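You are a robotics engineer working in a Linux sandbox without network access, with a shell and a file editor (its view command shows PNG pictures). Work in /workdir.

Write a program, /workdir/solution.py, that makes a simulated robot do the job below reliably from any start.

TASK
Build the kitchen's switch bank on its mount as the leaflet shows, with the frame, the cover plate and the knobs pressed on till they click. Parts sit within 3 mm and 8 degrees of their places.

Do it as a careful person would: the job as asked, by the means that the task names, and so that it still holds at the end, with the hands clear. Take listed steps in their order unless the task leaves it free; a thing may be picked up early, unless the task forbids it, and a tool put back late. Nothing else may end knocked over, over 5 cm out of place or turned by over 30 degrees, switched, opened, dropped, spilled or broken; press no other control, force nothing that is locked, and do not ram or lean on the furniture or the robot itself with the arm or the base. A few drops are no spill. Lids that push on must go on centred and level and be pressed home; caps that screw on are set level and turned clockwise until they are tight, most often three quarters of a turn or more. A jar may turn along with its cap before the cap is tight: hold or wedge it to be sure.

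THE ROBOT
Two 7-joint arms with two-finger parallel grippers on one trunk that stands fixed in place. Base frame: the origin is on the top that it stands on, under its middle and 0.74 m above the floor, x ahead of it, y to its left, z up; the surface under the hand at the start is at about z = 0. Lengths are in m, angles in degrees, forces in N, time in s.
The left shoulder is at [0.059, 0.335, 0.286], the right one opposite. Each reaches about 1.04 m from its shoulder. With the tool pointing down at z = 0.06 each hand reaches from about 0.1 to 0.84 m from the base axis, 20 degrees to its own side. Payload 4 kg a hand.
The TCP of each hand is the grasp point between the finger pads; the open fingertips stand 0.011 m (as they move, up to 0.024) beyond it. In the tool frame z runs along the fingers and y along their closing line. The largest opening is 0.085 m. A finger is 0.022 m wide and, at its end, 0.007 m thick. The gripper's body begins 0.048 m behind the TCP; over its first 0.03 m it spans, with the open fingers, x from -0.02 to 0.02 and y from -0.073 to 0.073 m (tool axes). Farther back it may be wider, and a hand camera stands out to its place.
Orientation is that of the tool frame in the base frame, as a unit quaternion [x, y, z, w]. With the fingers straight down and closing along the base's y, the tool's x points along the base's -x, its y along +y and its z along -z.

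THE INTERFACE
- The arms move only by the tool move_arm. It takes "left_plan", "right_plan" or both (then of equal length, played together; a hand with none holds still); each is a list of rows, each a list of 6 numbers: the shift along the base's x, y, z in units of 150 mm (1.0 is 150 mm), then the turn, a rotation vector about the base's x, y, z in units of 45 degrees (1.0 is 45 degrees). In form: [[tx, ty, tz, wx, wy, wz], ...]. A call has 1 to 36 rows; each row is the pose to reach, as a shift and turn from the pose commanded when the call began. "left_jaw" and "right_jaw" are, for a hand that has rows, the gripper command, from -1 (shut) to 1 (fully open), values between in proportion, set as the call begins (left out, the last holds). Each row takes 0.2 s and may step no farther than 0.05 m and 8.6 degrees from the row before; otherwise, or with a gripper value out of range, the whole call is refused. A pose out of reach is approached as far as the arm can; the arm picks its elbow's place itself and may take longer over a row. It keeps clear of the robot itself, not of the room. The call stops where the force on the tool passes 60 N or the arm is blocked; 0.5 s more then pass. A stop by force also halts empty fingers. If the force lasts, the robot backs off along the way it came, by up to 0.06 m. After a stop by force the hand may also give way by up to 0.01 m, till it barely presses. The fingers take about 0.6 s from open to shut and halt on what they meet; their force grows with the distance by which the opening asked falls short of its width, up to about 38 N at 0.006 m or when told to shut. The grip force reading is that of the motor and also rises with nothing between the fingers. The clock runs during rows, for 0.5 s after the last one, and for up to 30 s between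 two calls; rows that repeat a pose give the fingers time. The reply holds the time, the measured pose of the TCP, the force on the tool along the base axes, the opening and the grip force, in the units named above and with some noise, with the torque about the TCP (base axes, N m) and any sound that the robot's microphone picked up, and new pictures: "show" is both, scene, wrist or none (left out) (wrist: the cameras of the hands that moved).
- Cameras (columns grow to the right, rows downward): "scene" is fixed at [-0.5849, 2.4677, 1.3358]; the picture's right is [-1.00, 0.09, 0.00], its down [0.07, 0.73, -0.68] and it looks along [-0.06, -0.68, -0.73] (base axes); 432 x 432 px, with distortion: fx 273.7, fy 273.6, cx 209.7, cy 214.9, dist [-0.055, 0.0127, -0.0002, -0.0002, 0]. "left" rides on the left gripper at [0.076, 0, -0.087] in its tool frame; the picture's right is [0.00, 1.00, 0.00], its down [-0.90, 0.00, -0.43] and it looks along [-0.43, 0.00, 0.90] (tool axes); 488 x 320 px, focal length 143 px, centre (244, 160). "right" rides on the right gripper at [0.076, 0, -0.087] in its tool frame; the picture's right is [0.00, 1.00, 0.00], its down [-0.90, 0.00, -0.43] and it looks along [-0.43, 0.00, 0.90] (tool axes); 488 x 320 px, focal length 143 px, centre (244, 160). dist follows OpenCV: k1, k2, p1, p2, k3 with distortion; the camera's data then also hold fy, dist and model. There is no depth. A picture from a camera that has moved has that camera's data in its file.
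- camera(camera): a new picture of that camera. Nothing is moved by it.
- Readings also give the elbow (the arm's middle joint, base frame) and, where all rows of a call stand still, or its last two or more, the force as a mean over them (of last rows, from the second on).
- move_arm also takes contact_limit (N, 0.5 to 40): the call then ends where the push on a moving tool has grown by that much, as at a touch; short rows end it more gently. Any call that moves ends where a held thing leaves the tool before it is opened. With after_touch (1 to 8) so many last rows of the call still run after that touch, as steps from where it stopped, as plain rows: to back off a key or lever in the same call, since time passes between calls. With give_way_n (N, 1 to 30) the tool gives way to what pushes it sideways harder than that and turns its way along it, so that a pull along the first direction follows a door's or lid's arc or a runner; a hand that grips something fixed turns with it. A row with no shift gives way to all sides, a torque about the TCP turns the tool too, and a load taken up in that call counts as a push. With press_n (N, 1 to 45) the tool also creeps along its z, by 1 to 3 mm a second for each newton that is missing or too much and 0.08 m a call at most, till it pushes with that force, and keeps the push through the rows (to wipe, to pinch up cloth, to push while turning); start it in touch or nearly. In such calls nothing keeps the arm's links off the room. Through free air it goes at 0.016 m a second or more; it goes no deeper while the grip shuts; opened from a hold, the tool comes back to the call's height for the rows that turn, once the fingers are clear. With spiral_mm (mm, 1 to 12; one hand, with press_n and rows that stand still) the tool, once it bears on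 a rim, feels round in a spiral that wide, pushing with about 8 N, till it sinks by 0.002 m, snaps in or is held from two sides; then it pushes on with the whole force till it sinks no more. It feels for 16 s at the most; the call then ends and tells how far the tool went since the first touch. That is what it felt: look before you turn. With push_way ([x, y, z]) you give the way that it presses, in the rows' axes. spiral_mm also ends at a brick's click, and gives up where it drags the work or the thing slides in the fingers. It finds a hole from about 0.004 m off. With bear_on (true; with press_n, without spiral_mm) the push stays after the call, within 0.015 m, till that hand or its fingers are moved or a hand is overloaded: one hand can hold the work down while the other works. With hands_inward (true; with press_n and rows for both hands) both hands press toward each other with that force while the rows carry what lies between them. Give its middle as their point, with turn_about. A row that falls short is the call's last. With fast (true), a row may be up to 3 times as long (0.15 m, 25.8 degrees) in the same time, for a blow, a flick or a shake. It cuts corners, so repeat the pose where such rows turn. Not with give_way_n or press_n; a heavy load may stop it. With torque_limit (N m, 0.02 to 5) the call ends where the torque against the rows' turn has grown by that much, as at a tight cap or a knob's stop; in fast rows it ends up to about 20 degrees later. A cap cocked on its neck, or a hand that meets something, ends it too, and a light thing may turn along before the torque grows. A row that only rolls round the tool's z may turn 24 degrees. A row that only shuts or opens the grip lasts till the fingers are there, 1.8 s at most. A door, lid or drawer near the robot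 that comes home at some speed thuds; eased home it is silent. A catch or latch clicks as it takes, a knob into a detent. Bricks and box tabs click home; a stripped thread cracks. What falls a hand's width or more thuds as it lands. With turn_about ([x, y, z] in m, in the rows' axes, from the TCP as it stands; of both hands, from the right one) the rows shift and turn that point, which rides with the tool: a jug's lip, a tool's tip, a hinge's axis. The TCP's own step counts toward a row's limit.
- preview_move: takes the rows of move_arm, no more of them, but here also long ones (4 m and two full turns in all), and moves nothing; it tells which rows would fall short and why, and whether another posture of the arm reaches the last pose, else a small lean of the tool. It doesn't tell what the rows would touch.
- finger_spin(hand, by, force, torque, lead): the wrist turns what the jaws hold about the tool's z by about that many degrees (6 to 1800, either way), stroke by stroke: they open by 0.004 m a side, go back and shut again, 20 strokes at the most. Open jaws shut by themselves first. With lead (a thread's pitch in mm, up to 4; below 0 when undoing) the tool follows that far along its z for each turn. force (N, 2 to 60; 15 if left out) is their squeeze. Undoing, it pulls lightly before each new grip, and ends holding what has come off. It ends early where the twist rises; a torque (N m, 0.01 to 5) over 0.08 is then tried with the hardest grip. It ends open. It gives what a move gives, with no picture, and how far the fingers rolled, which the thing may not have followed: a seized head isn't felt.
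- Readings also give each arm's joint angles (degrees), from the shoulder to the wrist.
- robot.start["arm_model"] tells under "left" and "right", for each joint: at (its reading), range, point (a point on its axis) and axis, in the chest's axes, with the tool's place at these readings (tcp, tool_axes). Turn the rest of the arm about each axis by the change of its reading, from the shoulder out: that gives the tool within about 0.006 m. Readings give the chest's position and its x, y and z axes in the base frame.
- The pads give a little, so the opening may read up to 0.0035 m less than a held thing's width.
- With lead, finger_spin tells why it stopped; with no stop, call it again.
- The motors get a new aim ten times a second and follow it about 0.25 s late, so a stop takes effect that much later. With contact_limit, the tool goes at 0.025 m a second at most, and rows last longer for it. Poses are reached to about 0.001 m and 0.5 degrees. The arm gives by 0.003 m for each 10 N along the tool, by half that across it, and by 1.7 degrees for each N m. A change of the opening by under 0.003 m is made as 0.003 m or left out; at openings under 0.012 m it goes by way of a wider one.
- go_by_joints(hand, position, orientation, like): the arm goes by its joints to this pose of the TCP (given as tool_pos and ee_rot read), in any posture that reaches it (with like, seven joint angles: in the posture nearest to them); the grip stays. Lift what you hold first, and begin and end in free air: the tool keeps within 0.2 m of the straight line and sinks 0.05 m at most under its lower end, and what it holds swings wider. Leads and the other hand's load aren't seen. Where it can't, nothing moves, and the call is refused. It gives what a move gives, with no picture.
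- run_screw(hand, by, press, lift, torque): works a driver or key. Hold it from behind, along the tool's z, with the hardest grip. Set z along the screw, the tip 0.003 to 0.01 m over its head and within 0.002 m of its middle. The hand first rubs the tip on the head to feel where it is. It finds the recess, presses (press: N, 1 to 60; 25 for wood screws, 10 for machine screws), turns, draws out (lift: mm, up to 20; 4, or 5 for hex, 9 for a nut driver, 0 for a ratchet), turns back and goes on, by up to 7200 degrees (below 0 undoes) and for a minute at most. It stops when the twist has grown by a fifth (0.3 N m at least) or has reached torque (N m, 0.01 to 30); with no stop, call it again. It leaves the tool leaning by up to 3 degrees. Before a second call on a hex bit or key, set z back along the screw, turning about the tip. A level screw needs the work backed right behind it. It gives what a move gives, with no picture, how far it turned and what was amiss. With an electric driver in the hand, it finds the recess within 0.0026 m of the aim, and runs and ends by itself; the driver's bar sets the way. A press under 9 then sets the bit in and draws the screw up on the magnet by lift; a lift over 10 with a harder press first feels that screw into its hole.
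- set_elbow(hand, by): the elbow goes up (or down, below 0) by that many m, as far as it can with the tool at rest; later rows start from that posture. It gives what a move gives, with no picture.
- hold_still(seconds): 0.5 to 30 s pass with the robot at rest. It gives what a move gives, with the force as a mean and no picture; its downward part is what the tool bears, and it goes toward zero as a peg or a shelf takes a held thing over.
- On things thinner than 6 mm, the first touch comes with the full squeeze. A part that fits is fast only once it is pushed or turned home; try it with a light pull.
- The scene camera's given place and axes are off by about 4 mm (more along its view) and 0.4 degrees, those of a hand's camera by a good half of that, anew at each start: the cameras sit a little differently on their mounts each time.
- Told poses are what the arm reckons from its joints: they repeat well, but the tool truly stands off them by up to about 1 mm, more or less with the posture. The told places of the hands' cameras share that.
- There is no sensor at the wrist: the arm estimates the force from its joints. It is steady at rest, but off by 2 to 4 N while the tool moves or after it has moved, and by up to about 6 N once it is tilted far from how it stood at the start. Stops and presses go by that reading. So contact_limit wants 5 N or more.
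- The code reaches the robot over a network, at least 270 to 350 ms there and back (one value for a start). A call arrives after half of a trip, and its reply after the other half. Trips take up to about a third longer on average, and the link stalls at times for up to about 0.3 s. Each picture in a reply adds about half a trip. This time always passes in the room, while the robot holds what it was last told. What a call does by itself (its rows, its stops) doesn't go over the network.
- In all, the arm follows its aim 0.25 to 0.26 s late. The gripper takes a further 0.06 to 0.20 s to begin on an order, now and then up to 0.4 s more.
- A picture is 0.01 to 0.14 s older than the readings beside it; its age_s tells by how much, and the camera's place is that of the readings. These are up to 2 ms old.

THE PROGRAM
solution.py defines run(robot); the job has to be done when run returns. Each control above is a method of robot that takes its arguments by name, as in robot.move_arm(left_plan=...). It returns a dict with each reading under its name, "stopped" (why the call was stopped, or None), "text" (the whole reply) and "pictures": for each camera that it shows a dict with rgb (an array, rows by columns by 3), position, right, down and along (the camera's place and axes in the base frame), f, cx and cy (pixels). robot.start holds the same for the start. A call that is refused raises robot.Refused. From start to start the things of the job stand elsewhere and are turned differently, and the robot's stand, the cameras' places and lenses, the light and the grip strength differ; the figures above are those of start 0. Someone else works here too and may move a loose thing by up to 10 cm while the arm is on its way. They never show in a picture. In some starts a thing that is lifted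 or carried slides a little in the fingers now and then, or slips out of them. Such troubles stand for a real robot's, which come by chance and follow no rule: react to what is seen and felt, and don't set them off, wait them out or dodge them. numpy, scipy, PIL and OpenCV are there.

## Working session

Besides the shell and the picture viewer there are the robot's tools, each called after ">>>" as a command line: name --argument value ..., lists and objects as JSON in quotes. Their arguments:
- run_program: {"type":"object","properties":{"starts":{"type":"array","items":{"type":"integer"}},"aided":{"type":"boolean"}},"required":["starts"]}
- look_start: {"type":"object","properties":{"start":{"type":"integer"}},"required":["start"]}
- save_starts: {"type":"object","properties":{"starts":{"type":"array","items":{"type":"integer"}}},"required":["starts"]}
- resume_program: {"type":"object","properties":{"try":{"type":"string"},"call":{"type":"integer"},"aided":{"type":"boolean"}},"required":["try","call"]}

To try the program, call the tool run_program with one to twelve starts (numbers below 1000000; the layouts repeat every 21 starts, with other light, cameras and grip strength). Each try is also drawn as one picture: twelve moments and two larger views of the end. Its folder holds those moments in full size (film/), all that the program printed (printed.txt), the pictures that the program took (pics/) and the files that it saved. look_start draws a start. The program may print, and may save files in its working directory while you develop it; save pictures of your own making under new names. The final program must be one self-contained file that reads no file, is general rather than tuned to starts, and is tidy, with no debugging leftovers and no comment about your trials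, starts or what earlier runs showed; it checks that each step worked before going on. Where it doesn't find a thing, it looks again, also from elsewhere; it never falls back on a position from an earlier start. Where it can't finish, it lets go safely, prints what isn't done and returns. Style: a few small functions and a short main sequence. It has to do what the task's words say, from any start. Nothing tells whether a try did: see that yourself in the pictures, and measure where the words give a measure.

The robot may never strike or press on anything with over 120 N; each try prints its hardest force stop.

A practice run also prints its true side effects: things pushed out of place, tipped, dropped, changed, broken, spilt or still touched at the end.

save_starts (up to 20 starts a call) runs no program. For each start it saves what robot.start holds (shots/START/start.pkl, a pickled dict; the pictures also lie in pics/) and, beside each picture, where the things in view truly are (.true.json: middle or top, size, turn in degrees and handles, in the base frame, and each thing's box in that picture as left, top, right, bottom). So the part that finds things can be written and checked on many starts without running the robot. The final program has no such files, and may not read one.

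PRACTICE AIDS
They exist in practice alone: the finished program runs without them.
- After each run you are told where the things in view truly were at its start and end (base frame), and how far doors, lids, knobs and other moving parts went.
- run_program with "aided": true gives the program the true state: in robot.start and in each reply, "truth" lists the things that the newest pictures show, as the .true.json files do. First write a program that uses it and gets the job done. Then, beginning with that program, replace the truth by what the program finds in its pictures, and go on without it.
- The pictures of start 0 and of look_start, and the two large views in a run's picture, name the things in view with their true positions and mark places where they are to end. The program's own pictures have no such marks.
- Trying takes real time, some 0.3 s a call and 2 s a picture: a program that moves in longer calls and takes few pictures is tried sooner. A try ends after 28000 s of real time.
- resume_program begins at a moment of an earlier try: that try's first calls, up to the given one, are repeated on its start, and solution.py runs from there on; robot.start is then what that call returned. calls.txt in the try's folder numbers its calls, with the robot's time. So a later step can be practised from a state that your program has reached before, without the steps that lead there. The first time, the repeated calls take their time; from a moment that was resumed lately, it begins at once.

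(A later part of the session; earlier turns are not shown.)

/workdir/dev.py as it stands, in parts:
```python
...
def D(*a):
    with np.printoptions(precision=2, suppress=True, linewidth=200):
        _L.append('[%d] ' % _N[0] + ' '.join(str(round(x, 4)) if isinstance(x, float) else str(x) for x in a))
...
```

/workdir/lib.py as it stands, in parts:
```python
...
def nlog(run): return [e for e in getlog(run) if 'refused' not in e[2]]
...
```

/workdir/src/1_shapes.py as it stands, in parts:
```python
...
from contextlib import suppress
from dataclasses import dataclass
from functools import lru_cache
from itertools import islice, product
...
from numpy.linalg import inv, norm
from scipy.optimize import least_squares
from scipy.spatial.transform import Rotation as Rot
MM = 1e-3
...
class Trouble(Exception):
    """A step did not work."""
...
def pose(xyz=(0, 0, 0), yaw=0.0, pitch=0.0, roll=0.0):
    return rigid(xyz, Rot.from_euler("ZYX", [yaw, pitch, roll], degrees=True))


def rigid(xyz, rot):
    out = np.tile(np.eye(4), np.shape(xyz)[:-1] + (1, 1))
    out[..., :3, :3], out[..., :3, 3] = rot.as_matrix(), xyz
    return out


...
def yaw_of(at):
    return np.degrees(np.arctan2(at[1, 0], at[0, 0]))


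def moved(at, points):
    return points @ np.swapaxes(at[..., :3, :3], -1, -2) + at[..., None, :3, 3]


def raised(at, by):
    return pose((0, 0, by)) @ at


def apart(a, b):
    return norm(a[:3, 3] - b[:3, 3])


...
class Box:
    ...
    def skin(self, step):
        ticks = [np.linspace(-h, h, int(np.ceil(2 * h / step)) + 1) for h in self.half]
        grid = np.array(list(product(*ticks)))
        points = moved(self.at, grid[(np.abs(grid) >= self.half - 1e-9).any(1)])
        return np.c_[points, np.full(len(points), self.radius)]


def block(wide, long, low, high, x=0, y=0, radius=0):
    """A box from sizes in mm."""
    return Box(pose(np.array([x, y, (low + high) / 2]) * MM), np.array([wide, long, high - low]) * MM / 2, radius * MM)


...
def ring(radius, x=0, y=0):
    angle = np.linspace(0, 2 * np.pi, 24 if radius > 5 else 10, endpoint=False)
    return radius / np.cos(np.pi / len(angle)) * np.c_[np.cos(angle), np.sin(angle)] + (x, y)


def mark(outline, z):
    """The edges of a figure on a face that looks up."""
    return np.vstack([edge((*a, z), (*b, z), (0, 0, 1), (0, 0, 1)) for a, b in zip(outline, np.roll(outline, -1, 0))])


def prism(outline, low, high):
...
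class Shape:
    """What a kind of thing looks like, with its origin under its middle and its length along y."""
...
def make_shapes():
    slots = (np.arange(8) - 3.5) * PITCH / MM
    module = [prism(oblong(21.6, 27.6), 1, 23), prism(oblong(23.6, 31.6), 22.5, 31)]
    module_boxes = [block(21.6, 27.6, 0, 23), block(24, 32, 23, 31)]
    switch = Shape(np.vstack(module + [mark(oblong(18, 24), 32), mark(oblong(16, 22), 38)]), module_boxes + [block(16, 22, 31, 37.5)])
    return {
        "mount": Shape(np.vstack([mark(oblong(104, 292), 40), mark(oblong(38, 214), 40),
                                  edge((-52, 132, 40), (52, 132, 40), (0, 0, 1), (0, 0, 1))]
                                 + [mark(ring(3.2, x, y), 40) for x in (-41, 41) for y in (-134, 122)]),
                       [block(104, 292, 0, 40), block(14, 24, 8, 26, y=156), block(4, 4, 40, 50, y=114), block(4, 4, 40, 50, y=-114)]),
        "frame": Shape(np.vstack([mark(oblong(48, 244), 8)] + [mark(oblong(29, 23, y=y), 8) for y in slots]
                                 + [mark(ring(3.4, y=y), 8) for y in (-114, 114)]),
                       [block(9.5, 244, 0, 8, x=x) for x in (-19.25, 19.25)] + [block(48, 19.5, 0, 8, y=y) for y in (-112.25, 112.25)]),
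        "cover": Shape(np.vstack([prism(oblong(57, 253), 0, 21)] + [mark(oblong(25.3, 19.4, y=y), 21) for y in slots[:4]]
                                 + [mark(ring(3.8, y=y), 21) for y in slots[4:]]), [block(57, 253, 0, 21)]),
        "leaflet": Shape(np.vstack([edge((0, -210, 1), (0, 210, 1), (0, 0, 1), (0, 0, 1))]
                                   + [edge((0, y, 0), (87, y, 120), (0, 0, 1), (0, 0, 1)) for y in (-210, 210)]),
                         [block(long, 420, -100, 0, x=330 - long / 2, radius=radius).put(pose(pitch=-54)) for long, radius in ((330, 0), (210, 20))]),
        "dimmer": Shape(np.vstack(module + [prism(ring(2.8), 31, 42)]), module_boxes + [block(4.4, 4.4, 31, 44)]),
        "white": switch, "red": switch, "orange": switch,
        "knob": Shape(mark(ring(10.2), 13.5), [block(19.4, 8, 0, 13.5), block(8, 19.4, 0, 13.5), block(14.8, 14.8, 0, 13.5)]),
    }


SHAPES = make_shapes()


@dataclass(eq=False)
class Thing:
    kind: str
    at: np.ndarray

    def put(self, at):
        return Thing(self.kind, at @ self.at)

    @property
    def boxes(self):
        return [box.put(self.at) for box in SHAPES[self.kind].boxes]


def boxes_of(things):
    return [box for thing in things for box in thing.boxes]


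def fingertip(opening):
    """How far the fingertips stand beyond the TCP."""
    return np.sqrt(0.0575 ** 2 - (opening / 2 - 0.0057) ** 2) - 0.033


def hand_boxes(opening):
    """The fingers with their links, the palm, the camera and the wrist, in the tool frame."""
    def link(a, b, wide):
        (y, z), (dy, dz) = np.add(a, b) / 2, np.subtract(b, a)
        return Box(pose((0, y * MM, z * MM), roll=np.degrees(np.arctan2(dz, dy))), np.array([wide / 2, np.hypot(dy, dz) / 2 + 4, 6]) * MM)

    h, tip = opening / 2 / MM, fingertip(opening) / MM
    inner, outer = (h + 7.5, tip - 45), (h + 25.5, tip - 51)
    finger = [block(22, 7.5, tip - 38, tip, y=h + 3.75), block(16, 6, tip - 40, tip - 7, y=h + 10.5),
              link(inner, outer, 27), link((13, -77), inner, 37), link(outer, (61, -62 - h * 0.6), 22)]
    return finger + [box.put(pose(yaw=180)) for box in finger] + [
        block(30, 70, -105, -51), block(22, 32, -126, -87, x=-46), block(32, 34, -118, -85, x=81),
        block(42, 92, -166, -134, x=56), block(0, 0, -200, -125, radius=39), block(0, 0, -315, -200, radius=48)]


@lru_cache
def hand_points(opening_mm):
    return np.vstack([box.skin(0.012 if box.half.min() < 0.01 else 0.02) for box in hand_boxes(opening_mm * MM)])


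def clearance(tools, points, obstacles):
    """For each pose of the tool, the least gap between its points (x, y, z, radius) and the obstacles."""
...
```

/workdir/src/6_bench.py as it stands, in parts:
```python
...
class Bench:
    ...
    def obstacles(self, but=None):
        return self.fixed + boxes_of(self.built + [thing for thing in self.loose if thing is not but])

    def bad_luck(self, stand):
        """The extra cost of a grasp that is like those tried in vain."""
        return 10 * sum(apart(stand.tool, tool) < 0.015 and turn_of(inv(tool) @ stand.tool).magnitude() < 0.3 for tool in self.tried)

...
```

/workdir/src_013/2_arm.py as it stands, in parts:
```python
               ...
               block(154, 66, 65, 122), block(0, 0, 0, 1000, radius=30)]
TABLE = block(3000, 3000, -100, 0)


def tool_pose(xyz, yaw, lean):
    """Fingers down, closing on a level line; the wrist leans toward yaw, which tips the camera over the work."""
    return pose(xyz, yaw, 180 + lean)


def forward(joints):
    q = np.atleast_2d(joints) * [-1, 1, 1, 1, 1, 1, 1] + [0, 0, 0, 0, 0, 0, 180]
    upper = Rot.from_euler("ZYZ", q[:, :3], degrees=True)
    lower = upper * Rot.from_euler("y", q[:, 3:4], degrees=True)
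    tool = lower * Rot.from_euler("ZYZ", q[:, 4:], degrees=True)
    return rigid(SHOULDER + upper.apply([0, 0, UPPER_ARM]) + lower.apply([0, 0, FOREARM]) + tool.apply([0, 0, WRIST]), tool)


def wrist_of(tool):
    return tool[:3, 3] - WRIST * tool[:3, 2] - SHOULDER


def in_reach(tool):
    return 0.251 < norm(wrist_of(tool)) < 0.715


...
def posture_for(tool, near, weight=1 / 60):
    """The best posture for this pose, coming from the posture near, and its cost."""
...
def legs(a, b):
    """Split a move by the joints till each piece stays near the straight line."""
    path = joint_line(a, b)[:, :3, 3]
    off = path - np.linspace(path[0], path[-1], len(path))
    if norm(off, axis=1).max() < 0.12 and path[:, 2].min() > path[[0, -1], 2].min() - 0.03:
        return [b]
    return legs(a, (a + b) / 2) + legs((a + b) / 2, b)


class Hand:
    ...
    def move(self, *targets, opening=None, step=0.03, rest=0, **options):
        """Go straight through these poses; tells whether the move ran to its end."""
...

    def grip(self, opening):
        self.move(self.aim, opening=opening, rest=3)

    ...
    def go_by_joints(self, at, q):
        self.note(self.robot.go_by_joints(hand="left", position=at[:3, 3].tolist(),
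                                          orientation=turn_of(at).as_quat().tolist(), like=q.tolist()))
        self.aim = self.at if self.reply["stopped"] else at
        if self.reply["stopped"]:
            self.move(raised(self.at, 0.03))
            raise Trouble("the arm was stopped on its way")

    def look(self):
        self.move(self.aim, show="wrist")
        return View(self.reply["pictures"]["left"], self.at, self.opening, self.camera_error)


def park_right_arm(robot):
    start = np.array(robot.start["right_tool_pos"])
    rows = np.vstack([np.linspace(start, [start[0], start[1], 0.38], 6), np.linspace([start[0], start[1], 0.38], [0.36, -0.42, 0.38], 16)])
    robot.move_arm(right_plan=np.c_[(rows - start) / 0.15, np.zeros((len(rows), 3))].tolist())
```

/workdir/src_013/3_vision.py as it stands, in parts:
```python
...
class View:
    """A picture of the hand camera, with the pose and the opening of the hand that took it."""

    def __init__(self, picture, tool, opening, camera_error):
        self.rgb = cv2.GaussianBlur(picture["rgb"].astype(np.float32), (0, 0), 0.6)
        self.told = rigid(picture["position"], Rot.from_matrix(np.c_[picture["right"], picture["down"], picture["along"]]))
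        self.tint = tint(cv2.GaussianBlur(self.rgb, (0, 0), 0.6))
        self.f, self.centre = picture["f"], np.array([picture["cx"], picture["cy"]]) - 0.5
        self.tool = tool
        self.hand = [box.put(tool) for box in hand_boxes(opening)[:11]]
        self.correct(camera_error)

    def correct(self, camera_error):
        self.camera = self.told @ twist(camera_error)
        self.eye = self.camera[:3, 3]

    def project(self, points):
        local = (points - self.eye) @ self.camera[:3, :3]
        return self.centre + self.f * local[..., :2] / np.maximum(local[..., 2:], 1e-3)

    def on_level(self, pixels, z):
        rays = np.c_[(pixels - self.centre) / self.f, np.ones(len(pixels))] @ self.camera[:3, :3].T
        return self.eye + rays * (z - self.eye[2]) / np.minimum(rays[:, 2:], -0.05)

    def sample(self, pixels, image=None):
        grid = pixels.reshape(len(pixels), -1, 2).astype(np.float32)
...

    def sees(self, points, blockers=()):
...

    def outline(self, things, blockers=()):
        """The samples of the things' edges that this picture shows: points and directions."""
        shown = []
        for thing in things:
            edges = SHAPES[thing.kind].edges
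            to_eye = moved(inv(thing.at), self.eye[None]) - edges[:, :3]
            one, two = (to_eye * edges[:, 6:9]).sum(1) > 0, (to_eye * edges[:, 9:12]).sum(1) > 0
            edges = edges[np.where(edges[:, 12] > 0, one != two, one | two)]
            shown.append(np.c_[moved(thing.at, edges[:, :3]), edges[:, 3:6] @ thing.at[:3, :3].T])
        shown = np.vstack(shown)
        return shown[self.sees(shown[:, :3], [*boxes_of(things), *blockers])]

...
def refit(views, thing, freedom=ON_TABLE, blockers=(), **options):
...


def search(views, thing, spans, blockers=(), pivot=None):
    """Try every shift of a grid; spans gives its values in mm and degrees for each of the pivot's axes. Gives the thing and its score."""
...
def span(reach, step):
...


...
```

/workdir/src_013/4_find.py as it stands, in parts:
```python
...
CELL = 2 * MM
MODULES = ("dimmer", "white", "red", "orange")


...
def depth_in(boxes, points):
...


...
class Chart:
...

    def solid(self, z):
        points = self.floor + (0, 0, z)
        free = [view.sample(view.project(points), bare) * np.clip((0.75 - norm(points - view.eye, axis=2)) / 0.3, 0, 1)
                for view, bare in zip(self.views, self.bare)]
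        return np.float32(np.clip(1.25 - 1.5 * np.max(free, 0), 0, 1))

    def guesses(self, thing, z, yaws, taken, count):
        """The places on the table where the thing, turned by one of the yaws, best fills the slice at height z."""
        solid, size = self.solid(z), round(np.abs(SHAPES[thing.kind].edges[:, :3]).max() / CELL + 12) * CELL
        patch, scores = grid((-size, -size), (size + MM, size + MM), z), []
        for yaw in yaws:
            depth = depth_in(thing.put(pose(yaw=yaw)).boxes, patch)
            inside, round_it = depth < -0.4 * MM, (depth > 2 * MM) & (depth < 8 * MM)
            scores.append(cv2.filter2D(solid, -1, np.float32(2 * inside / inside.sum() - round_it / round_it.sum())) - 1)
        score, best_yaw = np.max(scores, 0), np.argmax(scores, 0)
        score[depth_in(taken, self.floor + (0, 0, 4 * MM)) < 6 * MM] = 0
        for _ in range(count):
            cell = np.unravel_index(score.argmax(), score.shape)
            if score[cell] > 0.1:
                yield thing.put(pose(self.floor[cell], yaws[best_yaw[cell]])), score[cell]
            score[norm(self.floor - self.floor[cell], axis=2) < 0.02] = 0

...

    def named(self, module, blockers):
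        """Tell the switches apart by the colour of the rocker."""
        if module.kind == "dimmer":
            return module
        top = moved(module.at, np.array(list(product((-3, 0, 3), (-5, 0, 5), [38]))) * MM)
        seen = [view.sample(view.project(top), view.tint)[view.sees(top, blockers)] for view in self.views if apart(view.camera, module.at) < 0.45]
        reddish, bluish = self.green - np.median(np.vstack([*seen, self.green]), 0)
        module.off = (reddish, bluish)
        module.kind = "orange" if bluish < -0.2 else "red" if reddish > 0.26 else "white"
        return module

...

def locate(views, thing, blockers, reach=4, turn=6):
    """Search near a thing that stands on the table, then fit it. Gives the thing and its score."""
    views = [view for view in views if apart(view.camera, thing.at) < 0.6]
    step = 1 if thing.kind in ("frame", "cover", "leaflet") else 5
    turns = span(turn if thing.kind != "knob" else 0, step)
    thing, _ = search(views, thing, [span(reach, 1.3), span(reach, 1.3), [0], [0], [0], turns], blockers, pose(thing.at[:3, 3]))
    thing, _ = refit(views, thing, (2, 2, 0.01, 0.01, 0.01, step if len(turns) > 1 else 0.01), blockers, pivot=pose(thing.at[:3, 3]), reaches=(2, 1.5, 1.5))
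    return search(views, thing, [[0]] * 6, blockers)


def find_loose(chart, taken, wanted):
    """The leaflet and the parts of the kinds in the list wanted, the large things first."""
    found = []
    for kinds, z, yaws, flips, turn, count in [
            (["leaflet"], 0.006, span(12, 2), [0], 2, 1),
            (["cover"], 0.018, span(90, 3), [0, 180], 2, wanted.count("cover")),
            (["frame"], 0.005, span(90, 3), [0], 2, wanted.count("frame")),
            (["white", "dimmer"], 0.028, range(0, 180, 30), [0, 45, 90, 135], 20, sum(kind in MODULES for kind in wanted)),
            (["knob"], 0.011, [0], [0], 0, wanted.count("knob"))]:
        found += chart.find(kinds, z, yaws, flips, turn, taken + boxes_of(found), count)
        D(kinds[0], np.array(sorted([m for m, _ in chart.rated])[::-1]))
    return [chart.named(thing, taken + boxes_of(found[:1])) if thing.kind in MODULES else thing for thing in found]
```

```bash
cd /workdir && python - <<'E'
def sub(f,a,b):
    s=open(f).read(); assert s.count(a)==1,(f,a,s.count(a)); open(f,'w').write(s.replace(a,b))
f='src/1_shapes.py'
sub(f,'from dataclasses import dataclass\n','from dataclasses import dataclass, replace\n')
sub(f,'from scipy.optimize','from scipy import ndimage\nfrom scipy.optimize')
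sub(f,'''    switch = Shape(''','''    knob_boxes = [block(19.4, 8, 0, 13.5), block(8, 19.4, 0, 13.5), block(14.8, 14.8, 0, 13.5)]
    switch = Shape(''')
sub(f,'''        "knob": Shape(mark(ring(10.2), 13.5), [block(19.4, 8, 0, 13.5), block(8, 19.4, 0, 13.5), block(14.8, 14.8, 0, 13.5)]),
''','''        "knob": Shape(mark(ring(10.2), 13.5), knob_boxes),
        "toppled knob": Shape(prism(ring(10.2), 0, 13.5), knob_boxes),
        "lump": Shape(np.zeros((0, 13)), [block(42, 18, 0, 14), block(18, 42, 0, 14), block(32, 32, 0, 14)]),
''')
sub(f,'''SHAPES = make_shapes()


@dataclass(eq=False)
class Thing:
    kind: str
    at: np.ndarray

    def put(self, at):
        return Thing(self.kind, at @ self.at)

    @property
    def boxes(self):
        return [box.put(self.at) for box in SHAPES[self.kind].boxes]

''','''SHAPES = make_shapes()
MODULES = ("dimmer", "white", "red", "orange")
RESTS = {"upright": {}, "flat": {"pitch": 87}, "edgeways": {"roll": 84}, "head down": {"roll": 180}}


@dataclass(eq=False)
class Thing:
    """A thing, its pose and the way it rests; a lump is a dropped part whose pose isn't made out."""
    kind: str
    at: np.ndarray
    rest: str = "upright"

    def put(self, at):
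        return replace(self, at=at @ self.at)

    @property
    def shape(self):
        return SHAPES["toppled knob" if self.kind == "knob" and self.upset else self.kind]

    @property
    def boxes(self):
        return [box.put(self.at) for box in self.shape.boxes]

    @property
    def corners(self):
        return np.vstack([box.skin(1)[:, :3] for box in self.boxes])

    @property
    def upset(self):
        return self.rest != "upright" or self.kind == "lump"

    @property
    def footing(self):
        """The level pose under its middle."""
        return self.at @ inv(resting(self.kind, self.rest).at)


@lru_cache
def resting(kind, rest):
    """A part as it rests on the table with its middle over the origin."""
    thing = Thing(kind, pose(**RESTS[rest]), rest)
    low, high = thing.corners.min(0), thing.corners.max(0)
    return thing.put(pose(-np.r_[(low + high)[:2] / 2, low[2]]))

''')
f='src/2_arm.py'
sub(f,'''    if norm(off, axis=1).max() < 0.12 and path[:, 2].min() > path[[0, -1], 2].min() - 0.03:''','''    if norm(off, axis=1).max() < 0.12 and path[:, 2].min() > path[[0, -1], 2].min() - 0.03 and np.abs(b - a).max() < 160:''')
sub(f,'Split a move by the joints till each piece stays near the straight line.','Split a move by the joints till each piece is short and stays near the straight line.')
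sub(f,'''    def grip(self, opening):''','''    def lower(self, *targets, limit):
        """Come down through these poses till the hand touches something; a stop counts when it repeats."""
        while not self.move(*targets, contact_limit=limit):
            stop = self.at
            self.move(targets[-1], contact_limit=limit)
            if apart(self.at, stop) < 1.5 * MM:
                return

    def grip(self, opening):''')
sub(f,'''        if self.reply["stopped"]:
            self.move(raised(self.at, 0.03))
            raise Trouble("the arm was stopped on its way")

    def look(self):
        self.move(self.aim, show="wrist")
        return View(self.reply["pictures"]["left"], self.at, self.opening, self.camera_error)
''','''        if self.reply["stopped"]:
            self.move(raised(self.at, 0.03))
            self.check_load()
            raise Trouble("the arm was stopped on its way")

    def check_load(self):
        if self.load and self.opening < THINNEST:
            self.load = None
            raise Trouble("it slipped out of the fingers")

    def look(self, earlier=None):
        self.move(self.aim, show="wrist")
        return View(self, earlier)
''')
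sub(f,'''TABLE = block(3000, 3000, -100, 0)
''','''TABLE = block(3000, 3000, -100, 0)
THINNEST = 10 * MM
''')
f='src/3_vision.py'
sub(f,'''    """A picture of the hand camera, with the pose and the opening of the hand that took it."""

    def __init__(self, picture, tool, opening, camera_error):
''','''    """The hand camera's newest picture, with the pose of the hand; earlier is an older view from the same place."""

    def __init__(self, hand, earlier):
        picture = hand.reply["pictures"]["left"]
''')
sub(f,'''        self.tool = tool
        self.hand = [box.put(tool) for box in hand_boxes(opening)[:11]]
        self.correct(camera_error)
''','''        self.tool, self.joints, self.earlier = hand.at, hand.joints, earlier
        self.hand = [box.put(hand.at) for box in hand_boxes(hand.opening)[:11]]
        self.correct(hand.camera_error)
''')
sub(f,'''    def outline(self, things, blockers=()):''','''    def changes(self):
        """The pixels that differ from the earlier view."""
        pixels = np.indices(self.rgb.shape[:2])[::-1].reshape(2, -1).T
        then = self.earlier.sample(self.earlier.project(self.on_level(pixels, 0.03)).reshape(*self.rgb.shape[:2], 2))
        ratio = cv2.GaussianBlur(np.log((self.rgb + 15) / (then + 15)), (0, 0), 0.8)
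        changed = np.float32(norm(ratio - np.median(ratio, (0, 1)), axis=2) > 0.15)
        return cv2.morphologyEx(changed, cv2.MORPH_CLOSE, np.ones((3, 3), np.uint8))

    def outline(self, things, blockers=()):''')
sub(f,'edges = SHAPES[thing.kind].edges','edges = thing.shape.edges')
f='src/4_find.py'
sub(f,'MODULES = ("dimmer", "white", "red", "orange")\n','')
sub(f,'np.abs(SHAPES[thing.kind].edges[:, :3])','np.abs(thing.shape.edges[:, :3])')
sub(f,'''    def solid(self, z):
        points = self.floor + (0, 0, z)
''','''    def solid(self, z, step=1):
        points = self.floor[::step, ::step] + (0, 0, z)
''')
sub(f,'''    def named(self, module, blockers):''','''    def lumps(self, known):
        """Clouds of points, outside the known boxes, that are not carved away and that most views show changed."""
        heights = np.arange(3 * MM, 0.095, 2 * CELL)
        points = np.array([self.floor[::2, ::2] + (0, 0, z) for z in heights])
        changed = {view: np.array([view.sample(view.project(level), changes) for level in points])
                   for view in self.views if view.earlier for changes in [view.changes()]}
        new = np.array([self.solid(z, 2) > 0.5 for z in heights]) & (sum(changed.values()) > 1.5)
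        weights = [view.sees(points[new], known) / norm(points[new] - view.eye, axis=1) ** 3 for view in changed]
        votes = sum(weight * change[new] for weight, change in zip(weights, changed.values()))
        new[new] = (votes > 0.8 * sum(weights)) & (np.count_nonzero(weights, 0) > 1) & (depth_in(known, points[new]) > 2 * MM)
        labels, count = ndimage.label(ndimage.binary_opening(new, np.ones((2, 2, 2))))
        return sorted((points[labels == i + 1] for i in range(count)), key=len, reverse=True)

    def named(self, module, blockers):''')
s=open(f).read(); s=s[:s.index('def locate(')]
s+='''def locate(views, thing, blockers, reach=4, turn=6):
    """Search near a thing that rests on the table, then fit it. Gives the thing and its score."""
    views = [view for view in views if apart(view.camera, thing.at) < 0.6]
    step = 1 if thing.kind in ("frame", "cover", "leaflet") else 5
    turns = span(0 if thing.kind == "knob" and thing.rest != "flat" else turn, step)
    thing, _ = search(views, thing, [span(reach, 1.3), span(reach, 1.3), [0], [0], [0], turns], blockers, thing.footing)
    thing, _ = refit(views, thing, (2, 2, 0.01, 0.01, 0.01, step if len(turns) > 1 else 0.01), blockers, pivot=thing.footing, reaches=(2, 1.5, 1.5))
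    return search(views, thing, [[0]] * 6, blockers)


def plainness(knob, views, blockers):
    """How bright the middle of a knob's top is against the rest of it; the hole of its underside would be dark."""
    spots = moved(knob.at, np.c_[np.vstack([(0, 0), ring(7)]), np.full(25, 13.5)] * MM)
    lights = [view.sample(view.project(spots)).mean(1) + 10 for view in views
              if (view.eye - spots[0]) @ knob.at[:3, 2] > 0.3 * norm(view.eye - spots[0]) and view.sees(spots, blockers).mean() > 0.8]
    return np.median([light[0] / np.median(light[1:]) for light in lights] or [0.75])


def recognise(views, spot, kinds, blockers):
    """The small part of one of these kinds that rests on the table at this spot, whichever way up, and its score."""
    ways = [(kind, rest, yaw) for kind, rest, yaw in product(kinds, RESTS, range(0, 360, 45))
            if yaw < {"upright": 180, "head down": 180}.get(rest, 360)
            and (kind != "knob" or (rest, yaw) == ("upright", 0) or rest == "flat" and yaw < 180)]
    tries = [locate(views, resting(kind, rest).put(pose((*spot[:2], 0), yaw)), blockers, 6, 20) for kind, rest, yaw in ways]
    thing, score = max(tries, key=lambda found: found[1] + 0.03 * (found[0].kind in MODULES) * (2 - found[0].upset))
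    D('ways', ' '.join('%s/%s %.2f' % (*key, max(s for t, s in tries if (t.kind, t.rest) == key)) for key in dict.fromkeys(way[:2] for way in ways)))
    if thing.kind == "knob":
        other = resting("knob", "flat" if thing.upset else "head down").put(thing.footing @ pose(yaw=180))
        D('plain', plainness(thing, views, blockers), plainness(other, views, blockers))
        thing = max(thing, other, key=lambda knob: plainness(knob, views, blockers))
    return thing, score
'''
open(f,'w').write(s)
E
cat > src/5_grasp.py <<'E'


# ---------------------------------------------------------------- choosing a grasp

HOVER = 0.055
LEANS = range(-18, 61, 6)
SYMMETRY = {"cover": [0], "knob": range(0, 360, 15)}


@dataclass(eq=False)
class Grasp:
    """The tool's pose in the thing's frame, the thing's width there, and whether the pads hold it square."""
    tool: np.ndarray
    width: float
    cost: float
    square: bool = True

    @property
    def opening(self):
        return self.width + 14 * MM if self.width else 0

    def put(self, at):
        return replace(self, tool=at @ self.tool)


def pad(width, lean, lowest):
    """A leaning tool with its pads' lowest corner at a height in mm, and the points of a pad."""
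    points = np.array(list(product(np.linspace(-11, 11, 23), [0], np.linspace(-37, 0, 38)))) * MM + (0, 0, fingertip(width * MM))
    tool = tool_pose((0, 0, 0), 0, lean)
    tool = raised(tool, lowest * MM - moved(tool, points)[:, 2].min())
    return tool, moved(tool, points) / MM


def pinch(yaw, width, lowest, band, leans=LEANS, aside=(0,), cost=0.0, square=True):
    """Grasps with the pads' touch on a band of the thing's height centred, or aside; sizes in mm."""
    grasps = []
    for lean in leans:
        tool, points = pad(width, lean, lowest)
        middle = points[(points[:, 2] > band[0]) & (points[:, 2] < band[1]), 0].mean()
        grasps += [Grasp(pose(yaw=yaw) @ pose(((x - middle) * MM, 0, 0)) @ tool, width * MM, cost + ((lean - 15) / 15) ** 2 + abs(x), square)
                   for x in aside]
    return grasps


@lru_cache
def firm_grasps(kind):
    """Grasps that are good for fitting a part."""
    if kind == "frame":
        return pinch(0, 55, 1.5, (0, 8), range(0, 25, 6)) + pinch(90, 48, 1.5, (0, 8), cost=6)
    if kind == "cover":
        return pinch(90, 57, 4, (0, 21)) + pinch(-90, 57, 4, (0, 21))
    if kind == "knob":
        return pinch(0, 21, 2.5, (0, 14), aside=(-4, 0, 4))
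    return pinch(0, 32, 18, (23, 31), aside=(-4, 0, 4)) + pinch(90, 24, 18, (23, 31), aside=(-4, 0, 4), cost=2)


@lru_cache
def loose_grasps(kind, rest):
    """Grasps that are good enough to take a part out of a tight spot."""
    if kind in ("frame", "cover"):
        return firm_grasps(kind)
    thing, grasps = resting(kind, rest), []
    lowests, band = ((18, 22), (23, 31)) if kind in MODULES and not thing.upset else ((2.5, 6), (0, 14))
    for yaw in range(0, 360 if thing.rest != "upright" else 15 if kind == "knob" else 180, 15):
        width = np.ptp(thing.put(pose(yaw=-yaw)).corners[:, 1]) / MM + (kind == "knob")
        for lowest in lowests:
            grasps += pinch(yaw, width, lowest, band, aside=(-5, 0, 5), square=False,
                            cost=3 * (kind != "lump" and yaw % 90 > 0) + (lowest - lowests[0]) / 2)
    return [grasp.put(inv(thing.at)) for grasp in grasps]


@lru_cache
def turning_grasps(kind):
    """Grasps from a slant, which clear the table both where the part stands on one end and where it lies on its side."""
    sides = [(0, 21, 21)] if kind == "knob" else [(0, 32, 24), (90, 24, 32)]
    grasps = []
    for (yaw, width, thick), lean, rest in product(sides, (-42, -30, -18, 48, 60, 72), ("upright", "head down")):
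        tool, points = pad(width, lean, 14 if kind in MODULES and rest == "upright" else 2.5)
        x = 3 - thick / 2 - points[:, 0].min() if lean > 0 else thick / 2 - 3 - points[:, 0].max()
        grasps.append(Grasp(inv(resting(kind, rest).at) @ pose(yaw=yaw) @ pose((x * MM, 0, 0)) @ tool, width * MM, 0, False))
    return grasps


def pushes(thing):
    """Ways of setting the shut fingertips on a part's top."""
    top = resting(thing.kind, thing.rest).corners[:, 2].max() / MM
    return [replace(grasp, cost=grasp.cost + abs(y)).put(inv(thing.at) @ thing.footing @ pose(yaw=yaw) @ pose((0, y * MM, 0)))
            for yaw in range(0, 360, 15) for grasp in pinch(0, 0, top, (top - 1, top + 0.5)) for y in (-5, 0, 5)]


@dataclass(eq=False)
class Stand:
    """Where the tool takes or leaves a thing, the shift from there to where it hovers, and the arm's posture as it hovers."""
    thing: Thing
    tool: np.ndarray
    lift: np.ndarray
    joints: np.ndarray
    cost: float


def stands(thing, grasp, obstacles, near, slants=(0, 0.06), turns=None):
    """The ways of coming down on a thing with this grasp, the best first; a slant comes in from the wrist's side."""
    found = []
    for turn in turns or SYMMETRY.get(thing.kind, (0, 180)):
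        tool = thing.at @ pose(yaw=turn) @ grasp.tool
        if tool[2, 2] > -0.2 or abs(tool[2, 1]) > 0.3 or not in_reach(raised(tool, -8 * MM)):
            continue
        snug = clearance([tool], hand_points(round(grasp.width / MM)), obstacles)[0] + 2 * MM
        for slant in slants if snug > 0.5 * MM else ():
            lift = pose(yaw=yaw_of(tool))[:3, :3] @ (-slant, 0, HOVER)
            path = [pose(lift * share) @ tool for share in np.linspace(0, 1, 7)]
            gap = min(snug, clearance(path, hand_points(round(grasp.opening / MM)), obstacles).min())
            joints, cost = posture_for(path[-1], near, 1 / 150) if gap > 0.5 * MM and all(map(in_reach, path)) else (None, 0)
            if joints is not None:
                cost += posture_for(tool, joints, 1 / 30)[1] + max(0, 6 - gap / MM) ** 2 / 3 + 3 * bool(slant)
                found.append(Stand(thing, tool, pose(lift), joints, cost))
                if gap > min(snug, 6 * MM) - MM:
                    break
    return sorted((stand for stand in found if stand.cost < np.inf), key=lambda stand: stand.cost)


@dataclass(eq=False)
class Carry:
    """How a thing gets from where it is to another place."""
    grasp: Grasp
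    take: Stand
    leave: Stand
    cost: float


def choose(bench, things, places, grasps):
    """The best way of carrying one of the things to one of the places, or None."""
    best = None
    for grasp, place in product(sorted(grasps, key=lambda grasp: grasp.cost), places):
        if best and grasp.cost + 4 > best.cost:
            break
        for leave, thing in product(stands(place, grasp, bench.obstacles(), bench.hand.joints, [0])[:1], things):
            for take in stands(thing, grasp, bench.obstacles(thing), leave.joints):
                cost = grasp.cost + take.cost + leave.cost + bench.bad_luck(take)
                if best is None or cost < best.cost:
                    best = Carry(grasp, take, leave, cost)
    return best
E
```

```text
(no output)
```

```bash
cd /workdir && python - <<'E'
from lib import *
import glob
out=[]
for d in sorted(glob.glob('runs/013*')):
    for n,kw,r in nlog(d[5:]):
        q=np.array(r['left_joint angles']); tool=rigid(r['left_tool_pos'],Rot.from_quat(r['left_ee_rot']))
        if q[3]>141.5: out.append((q[3],norm(wrist_of(tool))*1e3,norm(wrist_of(forward(q)[0]))*1e3,q[2],abs(r['left_ft_force'][2])))
o=np.array(out); print(len(o)); e=o[:,1]-o[:,2]; print(np.percentile(e,[0,5,50,95,100])); print(np.sort(o[:,0])[-30:])
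for lo in range(-100,100,20):
    m=(o[:,3]>lo)&(o[:,3]<=lo+20)
    if m.any(): print(lo,m.sum(),e[m].min().round(1),e[m].max().round(1))
E
```

```text
193
[-7.21 -5.53  5.52  8.93  9.69]
[144.2 144.2 144.2 144.2 144.2 144.2 144.2 144.3 144.3 144.3 144.3 144.3 144.3 144.3 144.3 144.4 144.4 144.4 144.4 144.4 144.4 144.5 144.5 144.5 144.6 144.7 144.8 144.8 144.9 144.9]
-60 11 -7.2 -5.5
-40 24 -5.3 -3.8
-20 19 -1.0 0.5
0 7 0.3 1.3
20 36 3.2 5.9
40 45 5.1 8.5
60 14 8.0 9.2
80 5 8.9 9.7
```

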